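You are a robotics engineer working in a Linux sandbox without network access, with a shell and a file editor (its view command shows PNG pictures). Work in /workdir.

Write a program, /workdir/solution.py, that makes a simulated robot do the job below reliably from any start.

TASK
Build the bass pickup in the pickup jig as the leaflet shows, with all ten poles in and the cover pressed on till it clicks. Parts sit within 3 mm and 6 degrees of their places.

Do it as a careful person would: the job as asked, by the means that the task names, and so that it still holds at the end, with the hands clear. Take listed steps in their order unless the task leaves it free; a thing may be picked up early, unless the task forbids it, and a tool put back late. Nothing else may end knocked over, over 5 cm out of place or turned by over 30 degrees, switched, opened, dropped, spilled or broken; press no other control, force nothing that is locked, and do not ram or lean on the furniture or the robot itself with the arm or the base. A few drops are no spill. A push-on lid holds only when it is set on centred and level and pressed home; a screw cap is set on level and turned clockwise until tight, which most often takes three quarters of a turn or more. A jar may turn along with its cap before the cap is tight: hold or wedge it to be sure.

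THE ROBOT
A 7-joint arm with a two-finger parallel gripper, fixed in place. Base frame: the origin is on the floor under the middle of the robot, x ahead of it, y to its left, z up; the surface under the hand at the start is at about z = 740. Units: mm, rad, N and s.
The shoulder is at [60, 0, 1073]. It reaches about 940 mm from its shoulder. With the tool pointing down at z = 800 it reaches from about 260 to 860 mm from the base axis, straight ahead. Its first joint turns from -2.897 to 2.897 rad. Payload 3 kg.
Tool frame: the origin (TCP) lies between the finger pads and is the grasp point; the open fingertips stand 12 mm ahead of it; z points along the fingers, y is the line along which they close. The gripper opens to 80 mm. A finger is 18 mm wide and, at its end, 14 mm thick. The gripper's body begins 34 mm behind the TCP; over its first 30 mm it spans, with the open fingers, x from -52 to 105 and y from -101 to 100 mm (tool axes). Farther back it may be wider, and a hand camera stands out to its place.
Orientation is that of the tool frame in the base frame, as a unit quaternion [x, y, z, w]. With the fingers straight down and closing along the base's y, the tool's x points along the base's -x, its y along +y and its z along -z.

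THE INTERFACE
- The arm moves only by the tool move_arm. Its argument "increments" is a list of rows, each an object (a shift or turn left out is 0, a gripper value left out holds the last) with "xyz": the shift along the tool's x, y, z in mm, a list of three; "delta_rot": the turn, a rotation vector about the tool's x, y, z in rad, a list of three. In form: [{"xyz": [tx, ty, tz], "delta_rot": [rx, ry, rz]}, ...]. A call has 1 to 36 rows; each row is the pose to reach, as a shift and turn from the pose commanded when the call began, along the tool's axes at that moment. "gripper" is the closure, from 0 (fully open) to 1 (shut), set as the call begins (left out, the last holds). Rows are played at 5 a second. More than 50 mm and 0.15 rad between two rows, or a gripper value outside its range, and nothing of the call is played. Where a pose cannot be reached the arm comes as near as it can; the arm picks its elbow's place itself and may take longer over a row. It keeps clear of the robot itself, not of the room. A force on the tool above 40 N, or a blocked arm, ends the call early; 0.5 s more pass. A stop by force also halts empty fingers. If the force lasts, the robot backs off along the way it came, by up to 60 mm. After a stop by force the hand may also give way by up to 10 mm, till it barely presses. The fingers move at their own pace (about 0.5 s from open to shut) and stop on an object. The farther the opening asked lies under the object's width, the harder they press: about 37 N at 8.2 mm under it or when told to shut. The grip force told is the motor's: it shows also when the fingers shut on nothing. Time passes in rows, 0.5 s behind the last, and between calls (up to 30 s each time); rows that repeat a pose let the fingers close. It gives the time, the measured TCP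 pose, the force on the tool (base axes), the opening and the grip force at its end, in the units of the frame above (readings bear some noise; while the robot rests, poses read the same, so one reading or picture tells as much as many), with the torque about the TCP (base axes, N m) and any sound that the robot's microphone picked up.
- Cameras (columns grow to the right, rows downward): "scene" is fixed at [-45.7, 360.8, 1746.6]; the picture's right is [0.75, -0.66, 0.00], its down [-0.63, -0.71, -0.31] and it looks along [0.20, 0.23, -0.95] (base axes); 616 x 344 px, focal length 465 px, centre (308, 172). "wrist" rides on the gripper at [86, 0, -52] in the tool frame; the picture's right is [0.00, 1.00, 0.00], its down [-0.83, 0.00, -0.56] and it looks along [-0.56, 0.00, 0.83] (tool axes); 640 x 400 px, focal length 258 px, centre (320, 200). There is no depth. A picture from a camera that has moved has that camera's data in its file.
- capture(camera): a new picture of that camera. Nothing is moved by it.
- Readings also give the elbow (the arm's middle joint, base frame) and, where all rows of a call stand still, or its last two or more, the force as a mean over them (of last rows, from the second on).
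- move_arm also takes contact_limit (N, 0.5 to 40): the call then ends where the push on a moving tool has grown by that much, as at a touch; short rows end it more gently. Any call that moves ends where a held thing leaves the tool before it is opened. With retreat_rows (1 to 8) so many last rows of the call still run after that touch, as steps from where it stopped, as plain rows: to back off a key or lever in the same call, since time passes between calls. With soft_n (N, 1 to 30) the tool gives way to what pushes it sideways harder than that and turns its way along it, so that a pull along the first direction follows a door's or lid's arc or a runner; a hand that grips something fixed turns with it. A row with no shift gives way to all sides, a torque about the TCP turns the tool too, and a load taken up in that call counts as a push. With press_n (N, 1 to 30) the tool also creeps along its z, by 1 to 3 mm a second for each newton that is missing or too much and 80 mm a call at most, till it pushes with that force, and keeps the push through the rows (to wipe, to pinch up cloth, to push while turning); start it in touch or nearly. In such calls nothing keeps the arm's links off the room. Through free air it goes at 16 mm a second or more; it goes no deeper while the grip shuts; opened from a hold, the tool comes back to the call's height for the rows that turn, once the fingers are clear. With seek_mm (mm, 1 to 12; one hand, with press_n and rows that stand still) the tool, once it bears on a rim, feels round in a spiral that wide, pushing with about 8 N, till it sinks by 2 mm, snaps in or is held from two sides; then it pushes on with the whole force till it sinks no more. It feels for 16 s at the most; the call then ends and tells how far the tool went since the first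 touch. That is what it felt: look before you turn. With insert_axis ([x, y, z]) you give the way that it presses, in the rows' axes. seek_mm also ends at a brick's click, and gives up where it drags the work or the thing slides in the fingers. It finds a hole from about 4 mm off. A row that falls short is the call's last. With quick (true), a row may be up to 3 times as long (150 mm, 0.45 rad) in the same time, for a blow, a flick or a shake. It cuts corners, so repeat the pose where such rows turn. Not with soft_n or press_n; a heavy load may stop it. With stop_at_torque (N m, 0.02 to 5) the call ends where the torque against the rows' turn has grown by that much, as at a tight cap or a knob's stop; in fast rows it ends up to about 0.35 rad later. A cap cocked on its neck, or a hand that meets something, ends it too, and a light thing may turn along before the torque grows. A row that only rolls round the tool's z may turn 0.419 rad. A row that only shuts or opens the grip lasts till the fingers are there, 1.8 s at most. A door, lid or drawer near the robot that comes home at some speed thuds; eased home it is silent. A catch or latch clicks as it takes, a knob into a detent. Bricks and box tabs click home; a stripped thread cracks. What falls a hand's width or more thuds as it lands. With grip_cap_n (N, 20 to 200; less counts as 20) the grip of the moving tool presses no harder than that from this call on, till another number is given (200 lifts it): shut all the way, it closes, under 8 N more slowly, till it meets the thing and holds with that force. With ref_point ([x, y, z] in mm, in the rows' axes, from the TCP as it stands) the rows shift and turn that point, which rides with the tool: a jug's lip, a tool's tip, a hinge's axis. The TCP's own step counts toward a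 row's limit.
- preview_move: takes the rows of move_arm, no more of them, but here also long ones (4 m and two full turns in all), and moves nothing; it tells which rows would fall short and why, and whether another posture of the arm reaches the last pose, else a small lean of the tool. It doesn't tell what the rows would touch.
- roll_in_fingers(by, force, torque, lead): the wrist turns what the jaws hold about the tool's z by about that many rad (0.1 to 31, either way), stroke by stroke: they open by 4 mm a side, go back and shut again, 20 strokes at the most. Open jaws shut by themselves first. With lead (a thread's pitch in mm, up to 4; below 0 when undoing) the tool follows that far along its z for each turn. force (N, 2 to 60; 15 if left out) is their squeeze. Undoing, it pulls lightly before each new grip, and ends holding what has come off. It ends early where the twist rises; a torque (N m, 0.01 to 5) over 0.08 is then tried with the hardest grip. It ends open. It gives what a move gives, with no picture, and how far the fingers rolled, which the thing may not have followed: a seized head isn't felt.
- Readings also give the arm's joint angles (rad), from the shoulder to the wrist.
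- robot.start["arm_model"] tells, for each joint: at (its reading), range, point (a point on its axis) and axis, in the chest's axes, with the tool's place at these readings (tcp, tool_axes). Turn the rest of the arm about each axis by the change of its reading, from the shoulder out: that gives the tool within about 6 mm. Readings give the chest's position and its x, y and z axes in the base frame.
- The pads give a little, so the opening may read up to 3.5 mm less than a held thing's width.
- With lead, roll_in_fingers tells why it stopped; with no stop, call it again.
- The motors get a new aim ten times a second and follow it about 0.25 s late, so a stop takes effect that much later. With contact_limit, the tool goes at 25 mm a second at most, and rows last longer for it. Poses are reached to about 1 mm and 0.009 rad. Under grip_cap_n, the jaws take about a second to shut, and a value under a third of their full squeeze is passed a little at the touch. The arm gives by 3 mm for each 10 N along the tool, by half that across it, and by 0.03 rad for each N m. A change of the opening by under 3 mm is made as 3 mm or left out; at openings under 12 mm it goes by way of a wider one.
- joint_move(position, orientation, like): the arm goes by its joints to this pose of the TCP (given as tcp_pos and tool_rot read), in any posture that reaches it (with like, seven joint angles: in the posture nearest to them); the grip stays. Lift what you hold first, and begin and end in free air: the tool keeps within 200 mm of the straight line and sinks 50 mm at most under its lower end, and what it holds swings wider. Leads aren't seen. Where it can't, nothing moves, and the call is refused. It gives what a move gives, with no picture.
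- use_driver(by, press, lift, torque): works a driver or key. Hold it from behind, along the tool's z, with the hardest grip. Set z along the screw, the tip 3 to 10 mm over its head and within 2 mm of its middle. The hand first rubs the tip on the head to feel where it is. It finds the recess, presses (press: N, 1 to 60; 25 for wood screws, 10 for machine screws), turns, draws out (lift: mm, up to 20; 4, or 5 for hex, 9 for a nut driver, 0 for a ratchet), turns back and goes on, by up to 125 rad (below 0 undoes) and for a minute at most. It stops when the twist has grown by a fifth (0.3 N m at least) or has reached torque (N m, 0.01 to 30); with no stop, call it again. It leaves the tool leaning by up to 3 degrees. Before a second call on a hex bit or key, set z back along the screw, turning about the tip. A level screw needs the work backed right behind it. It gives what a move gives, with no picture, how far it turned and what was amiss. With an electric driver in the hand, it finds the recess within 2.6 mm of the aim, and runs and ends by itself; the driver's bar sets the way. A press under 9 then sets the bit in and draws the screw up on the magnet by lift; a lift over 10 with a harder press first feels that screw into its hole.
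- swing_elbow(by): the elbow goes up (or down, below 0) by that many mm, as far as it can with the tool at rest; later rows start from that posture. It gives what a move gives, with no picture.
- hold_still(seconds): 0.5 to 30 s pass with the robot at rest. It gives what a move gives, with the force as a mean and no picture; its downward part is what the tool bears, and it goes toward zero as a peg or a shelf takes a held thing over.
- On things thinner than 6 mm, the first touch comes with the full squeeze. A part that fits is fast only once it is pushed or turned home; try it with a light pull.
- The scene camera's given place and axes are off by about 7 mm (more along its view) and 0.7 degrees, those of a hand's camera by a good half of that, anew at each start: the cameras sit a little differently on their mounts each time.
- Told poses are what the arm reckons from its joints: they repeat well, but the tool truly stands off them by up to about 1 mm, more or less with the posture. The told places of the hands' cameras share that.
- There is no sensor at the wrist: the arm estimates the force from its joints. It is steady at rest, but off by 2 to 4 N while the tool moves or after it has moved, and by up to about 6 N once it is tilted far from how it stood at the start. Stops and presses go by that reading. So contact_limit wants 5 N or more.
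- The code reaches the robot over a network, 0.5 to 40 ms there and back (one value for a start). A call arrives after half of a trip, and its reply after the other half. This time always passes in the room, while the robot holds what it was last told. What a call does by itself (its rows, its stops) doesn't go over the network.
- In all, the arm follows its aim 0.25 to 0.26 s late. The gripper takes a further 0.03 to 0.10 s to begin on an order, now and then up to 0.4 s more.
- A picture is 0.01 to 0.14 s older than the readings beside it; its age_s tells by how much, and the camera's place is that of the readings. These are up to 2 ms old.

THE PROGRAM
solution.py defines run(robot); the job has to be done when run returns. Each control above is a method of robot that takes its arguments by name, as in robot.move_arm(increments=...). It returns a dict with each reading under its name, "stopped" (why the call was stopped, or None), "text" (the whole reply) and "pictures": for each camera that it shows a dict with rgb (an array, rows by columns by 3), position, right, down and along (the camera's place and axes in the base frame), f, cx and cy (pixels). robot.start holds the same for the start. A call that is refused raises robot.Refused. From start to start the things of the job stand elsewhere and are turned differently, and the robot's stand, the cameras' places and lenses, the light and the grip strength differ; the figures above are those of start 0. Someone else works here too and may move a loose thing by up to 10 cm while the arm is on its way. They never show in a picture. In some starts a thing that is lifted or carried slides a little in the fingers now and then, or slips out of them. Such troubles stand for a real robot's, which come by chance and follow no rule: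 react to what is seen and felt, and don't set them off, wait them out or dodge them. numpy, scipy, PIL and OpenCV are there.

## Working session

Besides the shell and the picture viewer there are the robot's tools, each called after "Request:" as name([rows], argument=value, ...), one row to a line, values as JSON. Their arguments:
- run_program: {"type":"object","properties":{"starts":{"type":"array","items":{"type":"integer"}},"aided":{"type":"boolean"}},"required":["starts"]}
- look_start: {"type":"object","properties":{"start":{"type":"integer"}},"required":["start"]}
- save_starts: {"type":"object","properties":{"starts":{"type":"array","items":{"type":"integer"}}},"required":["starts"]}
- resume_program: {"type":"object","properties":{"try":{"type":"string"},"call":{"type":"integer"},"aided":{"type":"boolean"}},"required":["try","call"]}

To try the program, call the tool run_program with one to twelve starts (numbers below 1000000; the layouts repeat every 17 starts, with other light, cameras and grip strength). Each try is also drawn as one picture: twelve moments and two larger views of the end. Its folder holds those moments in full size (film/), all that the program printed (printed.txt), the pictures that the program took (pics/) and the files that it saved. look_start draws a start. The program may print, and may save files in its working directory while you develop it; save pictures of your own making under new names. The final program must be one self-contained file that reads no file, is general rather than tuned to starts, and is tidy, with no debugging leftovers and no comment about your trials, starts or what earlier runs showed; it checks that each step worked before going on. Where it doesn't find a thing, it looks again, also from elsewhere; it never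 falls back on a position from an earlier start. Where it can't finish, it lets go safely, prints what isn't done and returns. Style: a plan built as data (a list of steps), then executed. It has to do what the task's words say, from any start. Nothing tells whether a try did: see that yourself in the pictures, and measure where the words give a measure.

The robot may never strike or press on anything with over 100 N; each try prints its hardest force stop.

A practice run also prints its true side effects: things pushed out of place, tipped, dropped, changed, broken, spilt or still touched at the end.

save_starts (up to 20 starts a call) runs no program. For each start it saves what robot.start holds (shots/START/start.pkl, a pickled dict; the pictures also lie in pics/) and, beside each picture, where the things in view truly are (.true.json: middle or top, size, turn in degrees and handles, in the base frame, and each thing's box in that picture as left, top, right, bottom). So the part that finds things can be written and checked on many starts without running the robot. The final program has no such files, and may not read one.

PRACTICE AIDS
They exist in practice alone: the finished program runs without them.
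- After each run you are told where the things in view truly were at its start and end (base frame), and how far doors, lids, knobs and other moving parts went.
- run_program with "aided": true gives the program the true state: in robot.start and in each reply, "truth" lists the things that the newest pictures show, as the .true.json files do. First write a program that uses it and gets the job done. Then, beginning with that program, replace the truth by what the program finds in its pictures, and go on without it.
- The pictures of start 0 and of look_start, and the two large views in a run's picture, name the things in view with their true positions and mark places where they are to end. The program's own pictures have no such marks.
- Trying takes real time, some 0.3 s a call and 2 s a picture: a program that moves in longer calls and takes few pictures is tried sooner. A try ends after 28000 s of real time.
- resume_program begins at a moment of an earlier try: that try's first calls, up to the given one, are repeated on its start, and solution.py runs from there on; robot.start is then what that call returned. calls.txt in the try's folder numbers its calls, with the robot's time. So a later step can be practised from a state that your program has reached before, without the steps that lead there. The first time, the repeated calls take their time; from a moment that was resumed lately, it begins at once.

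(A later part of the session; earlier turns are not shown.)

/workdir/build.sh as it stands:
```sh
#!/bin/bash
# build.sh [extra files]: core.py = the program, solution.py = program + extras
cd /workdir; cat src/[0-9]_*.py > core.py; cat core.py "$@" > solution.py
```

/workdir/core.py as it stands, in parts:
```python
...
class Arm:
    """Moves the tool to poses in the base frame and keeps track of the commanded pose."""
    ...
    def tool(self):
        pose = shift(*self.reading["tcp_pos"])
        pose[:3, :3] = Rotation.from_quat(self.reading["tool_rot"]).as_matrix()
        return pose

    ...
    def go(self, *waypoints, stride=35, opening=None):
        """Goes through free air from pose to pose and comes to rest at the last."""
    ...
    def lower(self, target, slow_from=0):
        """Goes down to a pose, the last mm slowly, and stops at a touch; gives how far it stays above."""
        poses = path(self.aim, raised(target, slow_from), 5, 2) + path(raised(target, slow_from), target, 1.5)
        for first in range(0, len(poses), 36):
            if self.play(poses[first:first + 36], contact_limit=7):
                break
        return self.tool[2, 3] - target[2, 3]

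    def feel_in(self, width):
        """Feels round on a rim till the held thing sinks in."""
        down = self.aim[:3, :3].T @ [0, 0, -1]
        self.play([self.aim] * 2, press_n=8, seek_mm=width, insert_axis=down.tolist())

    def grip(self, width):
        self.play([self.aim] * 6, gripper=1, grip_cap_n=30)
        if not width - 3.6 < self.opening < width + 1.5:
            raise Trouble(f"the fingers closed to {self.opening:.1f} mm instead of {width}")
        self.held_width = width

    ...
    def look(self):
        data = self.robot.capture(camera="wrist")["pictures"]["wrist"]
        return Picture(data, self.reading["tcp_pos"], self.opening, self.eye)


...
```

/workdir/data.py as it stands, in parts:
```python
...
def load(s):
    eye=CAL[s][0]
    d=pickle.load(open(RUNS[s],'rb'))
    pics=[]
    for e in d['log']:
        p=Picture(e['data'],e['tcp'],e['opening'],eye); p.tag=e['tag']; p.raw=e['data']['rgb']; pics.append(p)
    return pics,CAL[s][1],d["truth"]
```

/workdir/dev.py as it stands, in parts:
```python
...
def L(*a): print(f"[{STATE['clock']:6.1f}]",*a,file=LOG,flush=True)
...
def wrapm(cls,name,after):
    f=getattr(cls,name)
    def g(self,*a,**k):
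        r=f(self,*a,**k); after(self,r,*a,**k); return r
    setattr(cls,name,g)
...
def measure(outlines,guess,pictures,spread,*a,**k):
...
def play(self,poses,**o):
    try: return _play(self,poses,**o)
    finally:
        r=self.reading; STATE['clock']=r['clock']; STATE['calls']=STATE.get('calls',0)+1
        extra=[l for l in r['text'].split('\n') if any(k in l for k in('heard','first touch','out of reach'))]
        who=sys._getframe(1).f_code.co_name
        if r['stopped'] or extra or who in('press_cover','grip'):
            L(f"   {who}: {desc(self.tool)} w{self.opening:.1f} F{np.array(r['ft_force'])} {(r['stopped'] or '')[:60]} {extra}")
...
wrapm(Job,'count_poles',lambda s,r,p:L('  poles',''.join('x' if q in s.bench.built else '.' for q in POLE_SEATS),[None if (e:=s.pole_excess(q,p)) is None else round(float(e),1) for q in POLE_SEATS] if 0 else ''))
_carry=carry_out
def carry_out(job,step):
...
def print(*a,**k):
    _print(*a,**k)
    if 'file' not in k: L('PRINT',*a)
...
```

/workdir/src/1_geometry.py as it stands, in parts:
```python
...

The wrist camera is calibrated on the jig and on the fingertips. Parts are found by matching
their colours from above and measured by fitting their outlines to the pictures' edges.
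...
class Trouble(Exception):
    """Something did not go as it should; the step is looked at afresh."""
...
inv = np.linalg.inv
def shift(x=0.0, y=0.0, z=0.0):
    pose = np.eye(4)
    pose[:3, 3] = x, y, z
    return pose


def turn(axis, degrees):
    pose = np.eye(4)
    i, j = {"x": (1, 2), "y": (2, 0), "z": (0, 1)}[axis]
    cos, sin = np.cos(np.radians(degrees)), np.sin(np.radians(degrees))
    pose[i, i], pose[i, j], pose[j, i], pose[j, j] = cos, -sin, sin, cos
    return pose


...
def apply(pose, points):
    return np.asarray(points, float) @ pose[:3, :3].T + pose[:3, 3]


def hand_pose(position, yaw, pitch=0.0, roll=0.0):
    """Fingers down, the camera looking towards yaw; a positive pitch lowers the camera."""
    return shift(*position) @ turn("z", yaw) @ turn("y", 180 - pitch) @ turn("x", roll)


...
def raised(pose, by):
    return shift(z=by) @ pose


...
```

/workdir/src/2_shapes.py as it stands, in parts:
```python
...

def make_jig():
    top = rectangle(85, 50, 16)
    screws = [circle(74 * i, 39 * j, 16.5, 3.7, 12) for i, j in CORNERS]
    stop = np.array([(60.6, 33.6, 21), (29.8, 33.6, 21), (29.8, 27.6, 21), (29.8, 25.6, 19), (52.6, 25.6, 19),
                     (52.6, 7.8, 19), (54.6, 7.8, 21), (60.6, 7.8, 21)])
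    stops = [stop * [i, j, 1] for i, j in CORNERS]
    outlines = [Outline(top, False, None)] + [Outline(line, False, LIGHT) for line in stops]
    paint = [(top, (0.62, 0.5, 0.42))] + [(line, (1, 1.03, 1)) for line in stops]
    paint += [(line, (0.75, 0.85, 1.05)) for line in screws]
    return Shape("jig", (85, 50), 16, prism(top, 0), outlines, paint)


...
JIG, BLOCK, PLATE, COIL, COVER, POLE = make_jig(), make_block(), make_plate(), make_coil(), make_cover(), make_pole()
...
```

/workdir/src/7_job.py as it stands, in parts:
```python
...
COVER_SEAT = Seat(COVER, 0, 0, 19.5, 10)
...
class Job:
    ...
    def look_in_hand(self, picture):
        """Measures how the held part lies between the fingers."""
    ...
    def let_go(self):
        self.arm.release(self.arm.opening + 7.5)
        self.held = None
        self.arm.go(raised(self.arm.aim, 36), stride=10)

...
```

```bash
cd /workdir && cat src/7_job.py
```

```text
# ---------------------------------------------------------------------------- the job

# A seat is a part's place in the jig's frame, and how deep the fingers take the part for it.
Seat = namedtuple("Seat", "shape x y z depth")

PLATE_SEAT = Seat(PLATE, 0, 0, 16, 4.8)
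COIL_SEATS = [Seat(COIL, 0, ROW, 19, 10), Seat(COIL, 0, -ROW, 19, 3.8)]
POLE_SEATS = [Seat(POLE, x, y, 29, 7.5) for y in (ROW, -ROW) for x in HOLES]
COVER_SEAT = Seat(COVER, 0, 0, 19.5, 10)
BENCH_Z, HOVER = 740, 45


class Job:
    def __init__(self, robot):
        self.robot, self.arm = robot, Arm(robot)
        self.bench = self.stack = self.held = self.grip = None
        self.surveyed, self.setbacks = False, 0
        self.random = np.random.default_rng(1)

    # ---- getting about

    def room(self, pose, opening):
        points = [fingers_at(pose, opening), apply(pose, HAND_POINTS)]
        if self.held:
            line = np.linspace(-1, 1, 9)
            body = self.held.shape.body
            points.append(apply(pose @ self.grip, np.vstack([body * [along, 1, 1] for along in line])))
        points = np.vstack(points)
        return min(self.bench.clearance(points), points[:, 2].min() - self.bench.level)

    def travel(self, target, opening=None):
        """Goes to a pose, at the least height at which the hand and its load clear everything."""
        start, widest = self.arm.aim, max(self.arm.opening, opening or 0)
        for height in min(start[2, 3], target[2, 3]) + np.arange(0, 300, 10):
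            up, over = (raised(pose, max(0, height - pose[2, 3])) for pose in (start, target))
            if all(self.room(pose, widest) > 9 for pose in path(up, over, 12, 6)):
                break
        if opening is not None and up[2, 3] > start[2, 3]:
            self.arm.go(up)
        self.arm.go(up, over, target, stride=28 if self.held else 40, opening=opening)

    def view(self, point, yaw, pitch, distance, opening=80):
        self.travel(viewpoint(point, yaw, pitch, distance), opening)
        return self.arm.look()

    def choose(self, options, further_cost, what):
        """The cheapest option that the arm reaches; after setbacks, chance brings in other ones."""
        def cost(option):
            turning = abs(lean_and_yaw(option.pose)[1] - lean_and_yaw(self.arm.aim)[1])
            return further_cost(option) + turning / 400 + self.random.uniform(0, min(self.setbacks, 3) / 2)

        for option in islice(ranked(options, cost), 12):
            if self.arm.can_reach(raised(option.pose, HOVER), option.pose):
                return option
        raise Trouble(f"found no way to {what}")

    # ---- finding things

    def find_jig(self):
        scene = Picture(self.robot.capture(camera="scene")["pictures"]["scene"])
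        hints = [pose for _, pose in match(JIG, [scene], Grid(shift(300, 200, BENCH_Z), 600, 700, 3))]
        hints += [turn("z", angle) @ shift(620, 0, BENCH_Z) for angle in (45, 80, 10, -25, 115, -60)]
        for point in [hint[:3, 3] for hint in hints if 350 < gap(hint, np.eye(4)) < 850]:
            self.arm.go(viewpoint(point, bearing(point), -15, 400), opening=80)
            picture = self.arm.look()
            for _, guess in match(JIG, [picture], Grid(shift(*point), 330, 330, 2), 2):
                pose, share = measure(JIG.outlines, guess, [picture], (10, 10, 5, 1, 1, 5))
                if share > 0.6:
                    facing_away = abs(wrap(heading(pose[:, 1]) - bearing(pose[:3, 3]))) < 90
                    self.bench = Bench(levelled(pose) @ turn("z", 0 if facing_away else 180))
                    return
        raise Trouble("the jig is nowhere to be seen")

    def calibrate_camera(self):
        top, back = apply(self.bench.jig.pose, [0, 0, 16]), self.bench.back
        views = ((-75, 0), (0, -25), (0, 15), (90, -25), (90, 0), (170, 0))
        pictures = [self.view(top, back + yaw, pitch, 165) for yaw, pitch in views]
        self.arm.eye, self.stack = calibrate(pictures, self.bench.jig.pose)
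        self.bench = Bench(self.stack)

    def survey(self):
        """Looks over the bench; wider, nearer and from other sides with each setback."""
        spots = [(-220, -135), (0, -135), (220, -135), (220, 110), (0, 110), (-220, 110)]
        wide = self.setbacks > 1
        if wide:
            spots += [(-330, -20), (-260, -290), (0, -270), (260, -290), (380, -120), (380, 110), (110, 0), (-110, 0)]
        pictures = [self.view(apply(self.bench.jig.pose, [*spot, 0]), self.bench.back + wide * self.random.uniform(-25, 25),
                              -15, 250) for spot in spots]
        self.bench.survey(pictures, *((520, 420) if wide else (440, 320)))
        self.surveyed = True

    def seat_pose(self, seat):
        return (self.bench.jig.pose if seat is PLATE_SEAT else self.stack) @ shift(seat.x, seat.y, seat.z)

    def look_again(self, thing, picture):
        """A loose thing's pose in a near picture."""
        if thing.shape is not POLE:
            pose, share = measure(thing.shape.outlines, thing.pose, [picture], (4, 4, 2, 2, 2, 4), radii=(14, 9, 6, 4, 3, 2, 2))
            pose = levelled(pose) if tilt(pose) < 3 else pose
        else:
            foot = thing.pose[2, 3] - (POLE_RADIUS if lying(thing.pose) else POLE_LENGTH / 2)
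            grid = Grid(shift(*thing.pose[:2, 3], foot), 22, 22, 0.5)
            spots = [spot for score, spot in spot_poles([picture], grid, 0, self.bench.wood, self.bench.things)
                     if score > 0.3 and lying(spot) == lying(thing.pose) and gap(spot, thing.pose) < 8]
            if not spots:
                raise Trouble("the pole is not where it was")
            if lying(thing.pose):
                pose, share = measure(POLE.outlines[1:], spots[0], [picture], (0, 1, 1, 6, 0, 0), radii=(3, 2, 2))
                pose, share = pose @ turn("x", 180 * (pose[:3, 2] @ thing.pose[:3, 2] < 0)), 1
            else:
                pose, share = measure(POLE.outlines[:1], shift(*spots[0][:3, 3]), [picture], (1, 1, 0, 0, 0, 0), radii=(3, 2, 2))
        if share < 0.55:
            raise Trouble(f"the {thing.shape.name} is not where it was")
        return pose

    def look_in_hand(self, picture):
        """Measures how the held part lies between the fingers."""
        shape, tool = self.held.shape, picture.tool
        if shape is POLE:
            tries = [measure(shape.outlines, tool @ self.grip @ shift(z=-slide), [picture], (0.3, 0.3, 2, 1, 1, 0), radii=(4, 3, 2, 2))
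                     for slide in (0, 2, 4)]
        else:
            tries = [measure(shape.outlines, tool @ self.grip @ turn("y", pivot), [picture], (3, 0.7, 3, 3, 5, 1),
                             radii=(16, 10, 6, 4, 3, 3)) for pivot in (0, -7, 7)]
        pose, share = tries[0] if tries[0][1] > 0.75 else max(tries, key=lambda item: item[1])
        if share < 0.45:
            raise Trouble(f"can't make out the {shape.name} in the hand")
        self.grip = inv(tool) @ pose

    def look_at_holes(self, picture, row):
        """Measures the coil in a row; the stack has a little play in the jig."""
        outlines = [line for x, line in zip(HOLES, COIL.outlines) if Seat(POLE, x, row, 29, 7.5) not in self.bench.built]
        hidden = [apply(thing.pose, prism(circle(0, 0, 10, POLE_RADIUS), 5))
                  for thing in self.bench.built.values() if thing.shape is POLE]
        if self.held:
            hidden.append(apply(picture.tool @ self.grip, self.held.shape.body))
        offset = shift(0, row, 19)
        pose, share = measure(outlines + COIL.outlines[5:], self.stack @ offset, [picture], (1, 1, 0, 0, 0, 1), hidden, (5, 3, 2, 2))
        if share < 0.45:
            raise Trouble("can't make out the coil's holes")
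        self.restack(pose @ inv(offset))

    def restack(self, stack):
        for thing in self.bench.built.values():
            thing.pose = stack @ inv(self.stack) @ thing.pose
        self.stack = stack

    def pole_excess(self, seat, picture):
        """How far the pole in a seat stands too high; None if there is none."""
        for excess in (0, 3, 6):
            pose, share = measure(POLE.outlines[:1], raised(self.seat_pose(seat), excess), [picture],
                                  (0.2, 0.2, 2, 0, 0, 0), radii=(3, 2, 2))
            top = apply(pose, circle(0, 0, POLE_LENGTH / 2, 2.5, 8))[None]
            tone = np.median(tones(picture.sample(picture.rgb, picture.project(top)))[0], axis=0) - self.bench.wood
            if share > 0.5 and tone[0] > -1 and np.linalg.norm(tone[1:] - [-0.32, -0.54]) < 0.4:
                return pose[2, 3] - self.seat_pose(seat)[2, 3]
        return None

    def look_at_stack(self):
        return self.view(apply(self.stack, [0, 0, 30]), self.bench.back, -15, 150)

    def confirm_part(self, seat, picture):
        """Takes a part as built if the picture shows it in its seat."""
        wanted = self.seat_pose(seat)
        pose, share = measure(seat.shape.outlines, wanted, [picture], (2, 2, 3, 2, 2, 2))
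        error = inv(wanted) @ pose
        if share < 0.6 or np.hypot(*error[:2, 3]) > 2.5 or abs(error[2, 3]) > 2.2 or tilt(error) > 2 or abs(heading(error[:, 0])) > 3:
            return False
        pose, _ = measure(seat.shape.outlines, wanted, [picture], (2, 2, 0, 0, 0, 2))
        self.restack(pose @ shift(-seat.x, -seat.y, -seat.z))
        self.bench.built[seat] = Thing(seat.shape, pose)
        return True

    def count_poles(self, picture):
        for seat in POLE_SEATS:
            if self.pole_excess(seat, picture) is None:
                self.bench.built.pop(seat, None)
            else:
                self.bench.built[seat] = Thing(POLE, self.seat_pose(seat))

    # ---- taking and putting down

    def grasps(self, thing, depth):
        if thing.shape is not POLE:
            return part_grasps(thing, depth, self.bench.level)
        return lying_grasps(thing) if lying(thing.pose) else standing_grasps(thing)

    def easiest(self, seat):
        """The loose part for a seat that is easiest to take."""
        def cost(thing):
            best = next(ranked(self.grasps(thing, seat.depth), lambda option: tightness(self.bench, option, [thing])), None)
            return best.cost if best else np.inf

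        things, costs = sorted(self.bench.parts(seat.shape), key=lambda thing: gap(thing.pose, self.stack)), []
        if not things:
            raise Trouble(f"no loose {seat.shape.name} is to be seen")
        for thing in things:
            costs.append(cost(thing))
            if costs[-1] < 1:
                break
        return things[int(np.argmin(costs))]

    def pick(self, thing, depth):
        """Takes a thing up, after a last look from just above it; gives the grasp."""
        for _ in range(3):
            grasp = self.choose(self.grasps(thing, depth), lambda option: tightness(self.bench, option, [thing]),
                                f"take the {thing.shape.name}")
            self.travel(raised(grasp.pose, HOVER), grasp.opening)
            before, thing.pose = thing.pose, self.look_again(thing, self.arm.look())
            if np.abs(thing.body - apply(before, thing.shape.body)).max() < 5:
                break
        target = above(thing.pose @ inv(before) @ grasp.pose, grasp.width, self.bench.level + 0.8)
        if self.arm.lower(target, 12) > 1.5:
            raise Trouble(f"something is in the fingers' way at the {thing.shape.name}")
        self.arm.grip(grasp.width)
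        self.bench.loose.remove(thing)
        self.held, self.grip = thing, inv(self.arm.tool) @ thing.pose
        self.grip[1, 3] = (inv(target) @ thing.pose)[1, 3]
        self.arm.go(raised(self.arm.aim, 25), stride=10)
        return grasp

    def fetch(self, seat):
        """Ends with a part for the seat in the hand, held such that it can be fitted."""
        thing = self.easiest(seat)
        for _ in range(4):
            grasp = self.pick(thing, seat.depth)
            if not grasp.makeshift:
                return
            if grasp.swing:
                self.stand_up(grasp.swing)
            else:
                self.set_aside()
        raise Trouble(f"can't get a good hold of the {thing.shape.name}")

    def put_down(self, option, pose):
        """Lowers the held thing till it rests, and lets go."""
        self.travel(raised(option.pose, 25))
        self.arm.lower(raised(option.pose, -1.5), 8)
        self.arm.release(option.opening)
        self.held.pose = pose
        self.bench.loose.append(self.held)
        self.held = None
        self.arm.go(raised(self.arm.aim, 30), stride=10)

    def set_aside(self):
        """Puts the held thing on a free, handy piece of the bench."""
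        shape, opening, now = self.held.shape, self.arm.opening + 12, self.arm.aim @ self.grip
        if shape is not POLE:
            resting = levelled(now)
        else:
            resting = shift(*now[:3, 3]) @ turn("z", heading(now[:, 2])) @ turn("y", 90) if lying(now) else shift(*now[:3, 3])
        height = resting[2, 3] - apply(resting, shape.body)[:, 2].min()
        axis, options = heading(resting[:, 2 if lying(resting) else 0]), []
        for u, v, flip in product(range(-260, 261, 20), range(-220, 121, 20), (-90, 90)):
            spot = apply(self.bench.jig.pose, [u, v, height])
            move = shift(*spot) @ turn("z", bearing(spot) + flip - axis) @ shift(*-now[:3, 3])
            cost = gap(move @ now, now) / 150 + abs(gap(move @ now, shift(*SHOULDER)) - 560) / 150
            options.append(Option(cost, above(move @ self.arm.aim, opening, self.bench.level + 0.8), opening))

        def crowding(option):
            around = apply(shift(*(option.pose @ self.grip)[:2, 3], self.bench.level + 5),
                           np.vstack([circle(0, 0, 0, radius, 24) for radius in (0, 20, 40, 55, 70)]))
            return tightness(self.bench, option) + 100 / max(self.bench.clearance(around), 1e-3) - 100 / 30

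        option = self.choose(options, crowding, f"put the {shape.name} down")
        move = option.pose @ inv(self.arm.aim)
        pose = move @ resting
        pose[2, 3] = self.bench.level + height
        self.put_down(option, pose)

    def stand_up(self, swing):
        """Swings the held pole upright and stands it near an edge of the jig or the block.

        There the slanted hand has room below it. What lean is left, the pole loses by itself.
        """
        foot = self.arm.aim[:3, :3] @ [np.sign(swing), 0, 0]
        grip = self.grip @ turn("x", 180 * ((self.arm.aim @ self.grip)[:3, 2] @ foot > 0))
        grip = grip @ turn("z", heading(grip[1, :2]) - 90)
        spots = [apply(self.bench.jig.pose, [x, y, 16]) for x, y in product((-76, 76), (-18, 0, 18))]
        spots += [apply(self.bench.jig.pose, [x, -42, 16]) for x in (-15, 15)]
        spots += [apply(block.pose, [x, y, 18]) for block in self.bench.parts(BLOCK)
                  for x, y in [(-76, 0), (76, 0), *product((-48, -16, 16, 48), (-36, 36))]]
        options = []
        for spot, yaw, lean in product(spots, range(0, 360, 15), (0, 5, 10, 14)):
            leaning = [shift(*spot) @ turn("z", yaw) @ turn("y", side * lean) @ shift(z=POLE_LENGTH / 2 + lean / 12) @ inv(grip)
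                       for side in (-1, 1)]
            pose = min(leaning, key=lambda pose: pose[2, 2])
            outward = pose[:2, 2] @ (spot - SHOULDER)[:2] / np.linalg.norm((spot - SHOULDER)[:2])
            options.append(Option((lean / 8) ** 2 + 4 * max(abs(outward + 0.1) - 0.3, 0) + gap(pose, self.arm.aim) / 400, pose, 22))
        option = self.choose(options, lambda option: tightness(self.bench, option), "stand the pole up")
        bottom = apply(option.pose @ grip, [0, 0, -POLE_LENGTH / 2])
        self.put_down(option, shift(*min(spots, key=lambda spot: np.linalg.norm(spot - bottom))) @ shift(z=POLE_LENGTH / 2))

    # ---- fitting

    def line_up(self, seat):
        """Brings the held part over its seat and lines it up by sight.

        Gives the tool pose that would seat it, and how far above that the fingers have to stay.
        """
        opening, hover = self.arm.opening + 7, 29 if seat.shape is POLE else 30

        def seating(angle):
            return self.seat_pose(seat) @ turn("z", angle) @ inv(self.grip)

        def drop(pose):
            lifts = np.arange(0, 25, 0.5)
            return next((lift for lift in lifts if self.bench.clearance(fingers_at(raised(pose, lift), opening)) > 0.5), np.inf)

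        def cost(option):
            return drop(option.pose) / 8 + tightness(self.bench, option._replace(pose=raised(option.pose, min(drop(option.pose), 25) + 8)))

        options = [Option(0, seating(angle), opening) for angle in range(0, 360, 10 if seat.shape is POLE else 180)]
        tool = self.choose(options, cost, f"fit the {seat.shape.name}").pose
        angle = heading((inv(self.seat_pose(seat)) @ tool @ self.grip)[:, 0])
        for _ in range(4):
            self.travel(raised(tool, hover))
            picture = self.arm.look()
            self.look_in_hand(picture)
            if seat.shape is POLE:
                self.look_at_holes(picture, seat.y)
            before, tool = tool, seating(angle)
            if np.abs(apply(tool @ self.grip, seat.shape.body) - apply(before @ self.grip, seat.shape.body)).max() < 2.5:
                return tool, drop(tool)
        raise Trouble(f"the {seat.shape.name} doesn't keep still in the fingers")

    def let_go(self):
        self.arm.release(self.arm.opening + 7.5)
        self.held = None
        self.arm.go(raised(self.arm.aim, 36), stride=10)

    def fit_part(self, seat):
        if seat in self.bench.built:
            return
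        self.fetch(seat)
        for _ in range(3):
            tool, drop = self.line_up(seat)
            if drop > 8:
                raise Trouble(f"held like this, the {seat.shape.name} can't be set low enough")
            short = self.arm.lower(raised(tool, drop), 20 if seat is COVER_SEAT else 8)
            if short > 2.5 and seat is COVER_SEAT:
                self.arm.feel_in(3)
                short = self.arm.tool[2, 3] - tool[2, 3] - drop
            if short < 2.5:
                break
            self.arm.go(raised(self.arm.aim, 15), stride=10)
        self.let_go()
        if not self.confirm_part(seat, self.look_at_stack()):
            raise Trouble(f"the {seat.shape.name} doesn't sit right")

    def fit_pole(self, seat):
        if seat in self.bench.built:
            return
        self.fetch(seat)
        for _ in range(3):
            tool, drop = self.line_up(seat)
            drop = min(drop, 11)
            self.arm.lower(raised(tool, drop), 19 - drop)
            touch = self.arm.tool[2, 3]
            if touch - tool[2, 3] < 12:
                break
            self.arm.feel_in(3)
            if touch - self.arm.tool[2, 3] > 2.5:
                break
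            self.arm.go(raised(self.arm.aim, 15), stride=10)
        else:
            raise Trouble("the pole doesn't go into its hole")
        self.let_go()
        excess = self.pole_excess(seat, self.arm.look())
        if excess is None:
            raise Trouble("the pole is not in its hole")
        self.bench.built[seat] = Thing(POLE, self.seat_pose(seat))
        if excess > 1.5:
            self.press_pole(seat)

    def press_pole(self, seat):
        pose = tips_at(apply(self.seat_pose(seat), [0, 0, POLE_LENGTH / 2]), lean_and_yaw(self.arm.aim)[1], 0, 0)
        self.travel(raised(pose, 20), 0)
        self.arm.lower(raised(pose, -1), 10)
        self.arm.play([self.arm.aim] * 4, press_n=20)
        self.arm.go(raised(self.arm.aim, 36), stride=10)

    def check_poles(self):
        """Makes sure that all ten poles are in and down before the cover hides the coils."""
        picture = self.look_at_stack()
        self.look_at_holes(picture, ROW)
        self.count_poles(picture)
        for seat in POLE_SEATS:
            if seat not in self.bench.built:
                self.fit_pole(seat)
                return self.check_poles()
            if (self.pole_excess(seat, picture) or 0) > 1.5:
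                self.press_pole(seat)

    def press_cover(self):
        """Presses on both long rims of the cover, a little harder each time, till it clicks."""
        top = apply(self.seat_pose(COVER_SEAT), [0, 0, COVER.height])
        options = [Option(0, tips_at(top, heading(self.stack[:, 0]) + flip, 0, 0), 38) for flip in (0, 180)]
        pose = self.choose(options, lambda option: 0, "press the cover").pose
        self.travel(raised(pose, 20), 38)
        self.arm.lower(raised(pose, -1), 8)
        while not self.arm.clicked and self.arm.aim[2, 3] > pose[2, 3] - 18:
            if self.arm.play([raised(self.arm.aim, -0.5), raised(self.arm.aim, -1.0)]):
                break
        self.arm.go(raised(pose, 30), stride=8)
        if not self.arm.clicked:
            raise Trouble("the cover didn't click")

    def clear_hand(self):
        if not self.confirm_part(COVER_SEAT, self.look_at_stack()):
            raise Trouble("the cover doesn't sit right")
        self.arm.go(raised(self.arm.aim, 80))

    # ---- after a setback

    def free_hand(self):
        """Gets the hand up and empty, without dropping anything."""
        if not self.arm.held_width:
            self.held = None
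            self.arm.release(max(self.arm.opening + 6, 16))
        if self.bench and self.arm.tool[2, 3] < self.bench.level + 90:
            self.arm.go(raised(self.arm.aim, 35), stride=10)
        if self.held:
            self.set_aside()

    def take_stock(self):
        """Sees afresh what is in the jig and what lies about."""
        built, picture = self.bench.built, self.look_at_stack()
        if not self.confirm_part(COVER_SEAT, picture):
            built.pop(COVER_SEAT, None)
            if all(seat in built for seat in COIL_SEATS):
                self.count_poles(picture)
            elif PLATE_SEAT in built:
                for seat in COIL_SEATS:
                    if not self.confirm_part(seat, picture):
                        built.pop(seat, None)
            else:
                self.confirm_part(PLATE_SEAT, picture)
        self.survey()


Step = namedtuple("Step", "what action arguments", defaults=[()])

PLAN = [
    Step("find the jig", Job.find_jig),
    Step("calibrate the wrist camera", Job.calibrate_camera),
    Step("find the parts", Job.survey),
    Step("lay the baseplate in the jig", Job.fit_part, [PLATE_SEAT]),
    *[Step(f"set coil {number} on its pins", Job.fit_part, [seat]) for number, seat in enumerate(COIL_SEATS, 1)],
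    *[Step(f"put in pole {number}", Job.fit_pole, [seat]) for number, seat in enumerate(POLE_SEATS, 1)],
    Step("check the poles", Job.check_poles),
    Step("set the cover on", Job.fit_part, [COVER_SEAT]),
    Step("press the cover till it clicks", Job.press_cover),
    Step("check the cover and clear the hand", Job.clear_hand),
]
ATTEMPTS = 8


def carry_out(job, step):
    """Tries a step, taking stock after each setback; tells whether it worked."""
    for job.setbacks in range(ATTEMPTS):
        try:
            if job.setbacks:
                job.free_hand()
                if job.surveyed:
                    job.take_stock()
            step.action(job, *step.arguments)
            return True
        except (Trouble, job.robot.Refused) as trouble:
            print(f"{step.what}: {trouble}")
    return False


def run(robot):
    job = Job(robot)
    for index, step in enumerate(PLAN):
        if not carry_out(job, step):
            with suppress(Trouble, robot.Refused):
                job.free_hand()
            print("Not done:", "; ".join(rest.what for rest in PLAN[index:]))
            return
    print("The pickup is built and its cover has clicked.")
```

```bash
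cd /workdir && python3 - <<'E'
import pickle
S=pickle.load(open('runs/011_start3/shots.pkl','rb'))
print(S[20]['truth'])
E
cut -c1-200 runs/011_start11/log.txt | head -60; ls runs
```

```text
None
[   0.0] STEP find the jig
[   4.8]    find_jig pic0 share 1.00 d(tool) [ 1.99 -0.4  -3.02] rot [-0.2  0.1 -1.9] at [602.2 300.1 743.4]
[   4.8] STEP calibrate the wrist camera
[  28.6] STEP find the parts
[  49.3] STEP lay the baseplate in the jig
[  49.3]   choose take the baseplate: cost 0.6 [736.3 368.1 763.8] yaw93 p0.0 r0.0 open 64 makeshift False swing 0 strain 0.0
[  61.0]    look_again pic13 share 0.95 d(tool) [ 0.66 -0.23  0.87] rot [-0.4  0.4  0.1] at [736.5 367.4 752.4]
[  64.8]    lower -> short 0.1 miss(tool) [ 0.1   0.34 -0.07] at [736.2 367.3 763. ] yaw93 p0.2 r-0.0 Fz -2.2
[  66.9]    grip: [736.3 367.3 763.2] yaw93 p0.2 r-0.0 w48.4 F[ 2.4 -0.4 -2.4]  []
[  68.2]   choose fit the baseplate: cost 0.3 [604.6 300.1 765.5] yaw90 p0.2 r-0.0 open 55 makeshift False swing 0 strain 0.0
[  71.0]    look_in_hand pic14 share 1.00 d(tool) [ 0.18  0.08 -0.31] rot [-0.   0.3  0.1] at [604.5 300.  785.1]
[  71.0]    look_in_hand pic14 share 1.00 d(tool) [ 0.18  0.08 -0.31] rot [-0.1  7.3  0.1] at [604.5 300.  785.1]
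[  71.0]    look_in_hand pic14 share 1.00 d(tool) [ 0.17  0.08 -0.31] rot [-0.1 -6.7  0.1] at [604.5 300.  785.1]
[  71.0]   lined up [604.6 300.4 765.2] yaw90 p-0.1 r-0.0 drop 2.5 grip [ 0.11  0.08 10.46]
[  73.6]    lower -> short 0.8 miss(tool) [-0.33 -0.37 -0.78] at [605.  300.7 768.5] yaw90 p0.2 r-0.0 Fz -3.3
[  80.8]    confirm_part pic15 share 0.98 d(tool) [ 0.68  0.01 -1.51] rot [-1.5  0.   0.1] at [604.3 300.3 756.4]
[  80.8]    confirm_part pic15 share 0.84 d(tool) [-0.01  0.6  -0.01] rot [0.  0.  0.1] at [604.6 300.8 754.8]
[  80.8] STEP set coil 1 on its pins
[  80.8]   choose take the coil: cost 0.3 [516.7 535.9 756.9] yaw110 p0.0 r0.0 open 36 makeshift False swing 0 strain 0.0
[  87.1]    look_again pic16 share 0.95 d(tool) [ 0.54 -0.56  0.63] rot [-0.2  0.4 -0.1] at [517.4 535.6 739. ]
[  90.9]    lower -> short -0.1 miss(tool) [-0.42 -0.26  0.11] at [517.5 536.1 756.2] yaw110 p-0.3 r0.1 Fz -2.0
[  93.0]    grip: [517.3 536.2 756. ] yaw110 p0.2 r-0.1 w21.3 F[ 0.2 -0.2 -2.3]  []
[  94.3]   choose fit the coil: cost 0.0 [615.8 301.5 774.7] yaw90 p0.2 r-0.1 open 28 makeshift False swing 0 strain 0.0
[  97.9]    look_in_hand pic17 share 0.70 d(tool) [-0.53  0.19 -0.41] rot [-0.1  0.2  0.2] at [615.4 301.4 788. ]
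[  97.9]    look_in_hand pic17 share 0.70 d(tool) [-0.46  0.2  -0.45] rot [-0.1  7.1  0.2] at [615.4 301.4 788.1]
[  97.9]    look_in_hand pic17 share 0.26 d(tool) [ 3.91 -0.07 -2.  ] rot [ 0.1 -1.7 -0.1] at [615.7 297.  789.6]
[  97.9]   lined up [615.9 301.  774.3] yaw90 p0.1 r-0.3 drop 0.0 grip [ 0.12  0.19 16.57]
[ 100.7]    lower: [616.2 301.8 780. ] yaw90 p0.2 r-0.2 w21.3 F[ 0.   0.1 -2.7] stopped in row 11: the force on the tool changed by as much  []
[ 100.7]    lower -> short 5.7 miss(tool) [-0.82 -0.29 -5.67] at [616.2 301.8 780. ] yaw90 p0.2 r-0.2 Fz -2.7
[ 101.9]   choose fit the coil: cost 0.0 [615.9 301.  774.3] yaw90 p0.1 r-0.3 open 28 makeshift False swing 0 strain 0.0
[ 103.6]    look_in_hand pic18 share 0.71 d(tool) [-0.05  0.08  0.01] rot [-0.3 -0.   0. ] at [615.6 301.  787.2]
[ 103.6]    look_in_hand pic18 share 0.71 d(tool) [ 0.01  0.08 -0.03] rot [-0.3  6.9  0. ] at [615.5 300.9 787.3]
[ 103.6]    look_in_hand pic18 share 0.71 d(tool) [-0.1   0.07  0.04] rot [-0.2 -7.   0. ] at [615.6 301.1 787.2]
[ 103.6]   lined up [615.9 300.9 774.3] yaw90 p0.1 r-0.5 drop 0.0 grip [ 0.07  0.27 16.58]
[ 106.4]    lower -> short 0.7 miss(tool) [ 0.63 -0.36 -0.66] at [616.3 300.3 775. ] yaw90 p-0.0 r-0.3 Fz -2.4
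[ 114.2]    confirm_part pic19 share 1.00 d(tool) [-0.48 -0.61 -0.96] rot [1.5 0.1 0.1] at [616.5 300.3 758.6]
[ 114.2]    confirm_part pic19 share 0.98 d(tool) [-0.57 -0.61 -0.15] rot [0. 0. 0.] at [616.4 300.3 757.8]
[ 114.2] STEP set coil 2 on its pins
[ 114.2]   choose take the coil: cost 4.1 [723.5 477.1 758.2] yaw31 p16.0 r0.0 open 36 makeshift True swing 0 strain 0.0
[ 118.8]    look_again pic20 share 0.88 d(tool) [-0.02 -0.54  0.19] rot [ 0.8 -0.2 -0.1] at [726.8 478.5 739.2]
[ 122.5]    lower -> short -0.5 miss(tool) [0.13 0.11 0.48] at [723.8 476.8 757.5] yaw32 p16.1 r-0.2 Fz -1.7
[ 124.8]    grip: [723.8 476.8 757.7] yaw32 p16.1 r-0.2 w21.3 F[-0.1 -0.7 -1.7]  []
[ 126.2]   choose put the coil down: cost 2.3 [586.2 497.7 757.3] yaw134 p16.0 r-0.1 open 33 makeshift False swing 0 strain 0.0
[ 133.1]    lower: [587.9 497.5 769.1] yaw133 p16.1 r-0.2 w0.4 F[ 0.7  0.  -2.9] stopped in row 5: the held thing left the tool; the commande []
[ 133.1] PRINT set coil 2 on its pins: the part slipped out of the fingers
[ 142.0]    confirm_part pic21 share 0.41 d(tool) [ 0.56 -0.09  7.55] rot [ 2.  -0.1 -0. ] at [602.7 300.1 751.1]
[ 142.0]    confirm_part pic21 share 1.00 d(tool) [ 0.15  0.07 -0.7 ] rot [ 1.1 -0.4 -0.2] at [616.4 300.3 758.5]
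[ 142.0]    confirm_part pic21 share 0.98 d(tool) [0.07 0.1  0.02] rot [ 0.   0.  -0.1] at [616.3 300.4 757.8]
[ 142.0]    confirm_part pic21 share 0.22 d(tool) [ 1.69  0.39 -0.97] rot [ 0.4 -0.   0. ] at [592.4 300.7 759.1]
[ 159.0] Traceback (most recent call last):
  File "solution.py", line 1339, in run
    try: _run(robot)
         ~~~~^^^^^^^
  File "solution.py", line 1275, in run
    if not carry_out(job, step):
           ~~~~~~~~~^^^^^^^^^^^
  File "solution.py", line 1331, in carry_out
    L('STEP',step.what); STATE['job']=job; return _carry(job,step)
                                                  ~~~~~~^^^^^^^^^^
  File "solution.py", line 1264, in carry_out
002_start1
003_start3
004_start3
005_start3
006_start3
007_start3
008_start3
009_start12
009_start3
010_start0
010_start1
010_start11
010_start14
010_start2
010_start4
010_start5
010_start7
011_start11
011_start3
```

```bash
cd /workdir && cat > tmp/exp_track.py <<'E'
def run(robot):
    np.set_printoptions(precision=2, suppress=True, linewidth=170)
    arm=Arm(robot); rng=np.random.default_rng(0); f=open('log.txt','w')
    def m(t):
        d=inv(t)@arm.tool
        return np.r_[arm.tool[:3,3]-t[:3,3],Rotation.from_matrix(d[:3,:3]).as_rotvec(True)]
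    for k in range(12):
        yaw=[90,0,45,135][k%4]
        t=hand_pose((600+rng.uniform(-30,30),300+rng.uniform(-30,30),860),yaw)
        arm.go(raised(hand_pose((600+rng.uniform(-100,100),300+rng.uniform(-100,100),860),yaw+rng.uniform(-40,40)),40),raised(t,30))
        a=m(raised(t,30))
        t=shift(*rng.uniform(-.7,.7,2))@t
        arm.lower(raised(t,10)); b=m(raised(t,10))
        corr=shift(*(-b[:2]*(k>=4)))
        arm.lower(corr@raised(t,5),4); c=m(raised(t,5))
        arm.lower(corr@raised(t,0),4); d=m(t)
        arm.play([arm.aim]*5); e=m(t)
        print(k,yaw,'hover',a,'\n    +10',b,'+5',c[:3],'0',d[:3],'wait',e[:3],file=f,flush=True)
E
./build.sh tmp/exp_track.py
```

```text
(no output)
```

Request:
run_program(starts=[3])

```text
start 3: the program ran to its end; ended at 112 s after 60 calls; force stops 0; side effects: none; picture: runs/012_start3/film.png
truly, at the start (base frame, mm): green baseplate middle [751.0, 71.0, 758.0], turned -84.0 degrees; wound bass coil middle [691.0, 232.0, 747.0], turned 93.0 degrees; wound bass coil middle [494.0, 89.0, 747.0], turned -165.0 degrees; pole piece middle [655.0, -349.0, 750.0], turned -29.0 degrees; pole piece middle [795.0, -247.0, 750.0], turned 40.0 degrees; pole piece middle [724.0, -132.0, 750.0], turned 22.0 degrees; pole piece middle [511.0, -242.0, 750.0], turned 107.0 degrees; pole piece middle [529.0, -310.0, 750.0], turned 91.0 degrees; pole piece middle [474.0, -185.0, 750.0], turned -28.0 degrees; pole piece middle [471.0, -130.0, 750.0], turned -121.0 degrees; pole piece middle [733.0, -234.0, 750.0], turned 97.0 degrees; pole piece middle [483.0, -273.0, 750.0], turned -92.0 degrees; pole piece middle [673.0, 36.0, 750.0], turned 39.0 degrees; black bass cover middle [431.0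, -20.0, 749.0], turned 38.0 degrees; drilled pole block middle [630.0, -230.0, 749.0], turned -90.0 degrees; baseplate rest middle [751.0, 71.0, 747.0], turned -84.0 degrees
truly, at the end (base frame, mm): green baseplate middle [751.0, 71.0, 758.0], turned -84.0 degrees; wound bass coil middle [691.0, 232.0, 747.0], turned 93.0 degrees; wound bass coil middle [494.0, 89.0, 747.0], turned -165.0 degrees; pole piece middle [655.0, -349.0, 750.0], turned -29.0 degrees; pole piece middle [795.0, -247.0, 750.0], turned 40.0 degrees; pole piece middle [724.0, -132.0, 750.0], turned 22.0 degrees; pole piece middle [511.0, -242.0, 750.0], turned 107.0 degrees; pole piece middle [529.0, -310.0, 750.0], turned 91.0 degrees; pole piece middle [474.0, -185.0, 750.0], turned -28.0 degrees; pole piece middle [471.0, -130.0, 750.0], turned -121.0 degrees; pole piece middle [733.0, -234.0, 750.0], turned 97.0 degrees; pole piece middle [483.0, -273.0, 750.0], turned -92.0 degrees; pole piece middle [673.0, 36.0, 750.0], turned 39.0 degrees; black bass cover middle [431.0, -20.0, 749.0], turned 38.0 degrees; baseplate rest middle [751.0, 71.0, 747.0], turned -84.0 degrees
```

```bash
cd /workdir && cat runs/012_start3/log.txt
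```

```text
0 90 hover [-0.02  0.41  0.2  -0.32  0.16  0.16] 
    +10 [ 0.    0.06 -0.1  -0.   -0.16 -0.  ] +5 [ 0.3   0.16 -0.1 ] 0 [ 0.2   0.06 -0.3 ] wait [ 0.2   0.06 -0.1 ]
1 0 hover [ 0.13 -0.52 -0.1  -0.11 -0.23  0.11] 
    +10 [-0.27 -0.26 -0.3  -0.11 -0.23  0.23] +5 [-0.07 -0.06  0.2 ] 0 [-0.07  0.14  0.2 ] wait [-0.07  0.14  0.2 ]
2 45 hover [-0.18 -0.54 -0.1   0.15 -0.06 -0.03] 
    +10 [-0.17  0.52 -0.5   0.11  0.04 -0.03] +5 [ 0.03  0.32 -0.9 ] 0 [ 0.13  0.52 -0.4 ] wait [ 0.13  0.42 -0.3 ]
3 135 hover [-0.36  0.06 -0.2   0.15  0.06  0.03] 
    +10 [-0.25  0.19 -0.5   0.26  0.02  0.03] +5 [-0.35  0.19  0.3 ] 0 [-0.25  0.59  0.1 ] wait [-0.25  0.59  0.2 ]
4 90 hover [-0.23 -0.03 -0.1  -0.16  0.   -0.16] 
    +10 [-0.04 -0.46  0.   -0.16  0.   -0.08] +5 [ 0.56  0.44 -0.8 ] 0 [0.56 0.24 0.4 ] wait [0.56 0.24 0.5 ]
5 0 hover [ 0.09 -0.15  0.   -0.    0.   -0.11] 
    +10 [-0.41  0.1  -0.2   0.11  0.   -0.11] +5 [ 0.99 -0.5   0.2 ] 0 [ 0.49 -0.3   0.2 ] wait [ 0.49 -0.3   0.4 ]
6 45 hover [ 0.04  0.03 -0.1  -0.21 -0.09  0.23] 
    +10 [ 0.27  0.61  0.5  -0.06 -0.15  0.23] +5 [-0.03 -0.69 -0.8 ] 0 [-0.33 -0.59  0.3 ] wait [-0.33 -0.59  0.4 ]
7 135 hover [ 0.44  0.07 -0.7  -0.36  0.03  0.18] 
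    +10 [ 0.07 -0.14  0.1  -0.    0.   -0.08] +5 [ 0.07 -0.14  0.4 ] 0 [ 0.07 -0.14  0.1 ] wait [ 0.07 -0.14  0.1 ]
8 90 hover [-0.32  0.32 -0.5  -0.24  0.08 -0.  ] 
    +10 [ 0.1  -0.21  0.5  -0.24  0.08 -0.  ] +5 [-0.3  -0.11 -0.1 ] 0 [-0.3  -0.11  0.3 ] wait [-0.2  -0.11  0.3 ]
9 0 hover [ 0.38  0.18 -0.2   0.   -0.11  0.  ] 
    +10 [-0.13  0.03  0.5  -0.   -0.11 -0.11] +5 [ 0.37 -0.47  0.1 ] 0 [ 0.37 -0.47  0.3 ] wait [ 0.27 -0.47  0.4 ]
10 45 hover [-0.65 -0.23  0.3   0.15 -0.06 -0.13] 
    +10 [ 0.16 -0.9  -0.1   0.15 -0.06 -0.13] +5 [-0.24  0.6  -0.1 ] 0 [-0.04  0.9   0.6 ] wait [-0.04  0.9   0.5 ]
11 135 hover [-0.01 -0.44 -0.2  -0.06  0.15  0.03] 
    +10 [ 0.25  0.16  0.4  -0.06  0.15  0.03] +5 [-0.15 -0.14  0.3 ] 0 [-0.15 -0.44  0.3 ] wait [-0.15 -0.44  0.5 ]
```

```bash
cd /workdir && python3 - <<'E'
import re
p='src/7_job.py'; s=open(p).read()
a=s.index('    def look_in_hand'); b=s.index('    def look_at_holes')
s=s[:a]+'''    def sight_in_hand(self, picture, guess):
        """The held part's pose in the tool frame, as a picture shows it."""
        shape, tries = self.held.shape, []
        if shape is POLE:
            starts, spread, radii = [shift(z=-slide) for slide in (0, 2, 4, 6)], (0.3, 0.3, 2, 1, 1, 0), (4, 3, 2, 2)
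        else:
            starts = [shift(z=-slide) @ turn("y", pivot) for slide in (0, 3) for pivot in (0, -7, 7)]
            spread, radii = (3, 0.7, 3, 3, 5, 1), (16, 10, 6, 4, 3, 3)
        for start in starts:
            tries.append(measure(shape.outlines, picture.tool @ guess @ start, [picture], spread, radii=radii))
            if tries[0][1] > 0.75:
                break
        pose, share = max(tries, key=lambda item: item[1])
        if share < 0.45:
            raise Trouble(f"can't make out the {shape.name} in the hand")
        return inv(picture.tool) @ pose

    def follow_slide(self, picture):
        """Corrects the grip by as much as the held part has moved in the picture since it was taken."""
        sight = self.sight_in_hand(picture, self.sight)
        if displacement(self.held.shape, self.sight, sight) > 1.2:
            self.grip, self.sight = sight @ inv(self.sight) @ self.grip, sight

'''+s[b:]
s=s.replace('''        self.held, self.grip = thing, inv(self.arm.tool) @ thing.pose
        self.grip[1, 3] = (inv(target) @ thing.pose)[1, 3]
''','''        self.held, self.grip = thing, inv(target) @ thing.pose
        self.grip[::2, 3] = (inv(self.arm.tool) @ thing.pose)[::2, 3]
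        if not grasp.makeshift:
            self.sight = self.sight_in_hand(self.arm.look(), self.grip)
''')
s=s.replace("self.bench = self.stack = self.held = self.grip = None","self.bench = self.stack = self.held = self.grip = self.sight = None")
s=s.replace("            self.look_in_hand(picture)\n","            self.follow_slide(picture)\n")
s=s.replace("if np.abs(thing.body - apply(before, thing.shape.body)).max() < 5:","if displacement(thing.shape, before, thing.pose) < 5:")
s=s.replace("if np.abs(apply(tool @ self.grip, seat.shape.body) - apply(before @ self.grip, seat.shape.body)).max() < 2.5:","if displacement(seat.shape, before @ self.grip, tool @ self.grip) < 2.5:")
a=s.index('            short = self.arm.lower(raised(tool, drop), 20 if'); b=s.index('            self.arm.go(raised(self.arm.aim, 15), stride=10)\n        self.let_go()')
s=s[:a]+'''            short = self.arm.lower(raised(tool, drop - 2), 20 if seat is COVER_SEAT else 10) - 2
            if short > 2 or seat.shape is COIL:
                self.arm.feel_in(3)
                short = self.arm.tool[2, 3] - tool[2, 3] - drop
            if short < 2:
                break
'''+s[b:]
open(p,'w').write(s)
p='src/2_shapes.py'; s=open(p).read()
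s=s.replace('''def make_jig():''','''def displacement(shape, a, b):
    """How far a shape's points move at the most from one pose to another."""
    return np.linalg.norm(apply(a, shape.body) - apply(b, shape.body), axis=1).max()


def make_jig():''')
open(p,'w').write(s)
p='src/1_geometry.py'; s=open(p).read()
s=s.replace("calibrated on the jig and on the fingertips.","calibrated on the jig.")
open(p,'w').write(s)
p='dev.py'; s=open(p).read()
s=s.replace("if r['stopped'] or extra or who in('press_cover','grip'):","if r['stopped'] or extra or who in('press_cover','grip','feel_in','press_pole'):")
s=s.replace("_carry=carry_out","""def _fs(s,r,p):
    tr=SHOTS[p.n]['truth']; now=apply(p.tool@s.grip,[0,0,0 if s.held.shape is POLE else s.held.shape.height/2]); t=''
    if tr:
        ms=[np.array(x['middle'],float) for x in tr if 'middle' in x]; m=min(ms,key=lambda q:np.linalg.norm(q-now)); t=f'truth-est (tool) {p.tool[:3,:3].T@(m-now)}'
    L('   follow_slide grip',s.grip[:3,3],t)
wrapm(Job,'follow_slide',_fs)
_carry=carry_out""")
open(p,'w').write(s)
E
head -c 700 shots/3/pics/*wrist.true.json; ./build.sh dev.py
```

```text
{"time_s": 0.0, "things": [{"name": "green baseplate", "centre": [751.0, 71.0, 758.0], "size": [104.0, 50.0, 8.0], "yaw": -84.0, "tilt": 0, "foot_top_z": [754.0, 762.0], "box": [321, 285, 376, 305]}, {"name": "wound bass coil", "centre": [691.0, 232.0, 747.0], "size": [98.0, 22.0, 15.0], "yaw": 93.0, "tilt": 0, "foot_top_z": [740.0, 755.0], "box": [410, 263, 468, 279]}, {"name": "wound bass coil", "centre": [494.0, 89.0, 747.0], "size": [98.0, 22.0, 15.0], "yaw": -165.0, "tilt": 0, "foot_top_z": [740.0, 755.0], "box": [359, 141, 385, 207]}, {"name": "pole piece", "centre": [655.0, -349.0, 750.0], "size": [10.0, 10.0, 20.0], "yaw": -29.0, "tilt": 0, "foot_top_z":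 [740.0, 760.0], "box": [104, 
```

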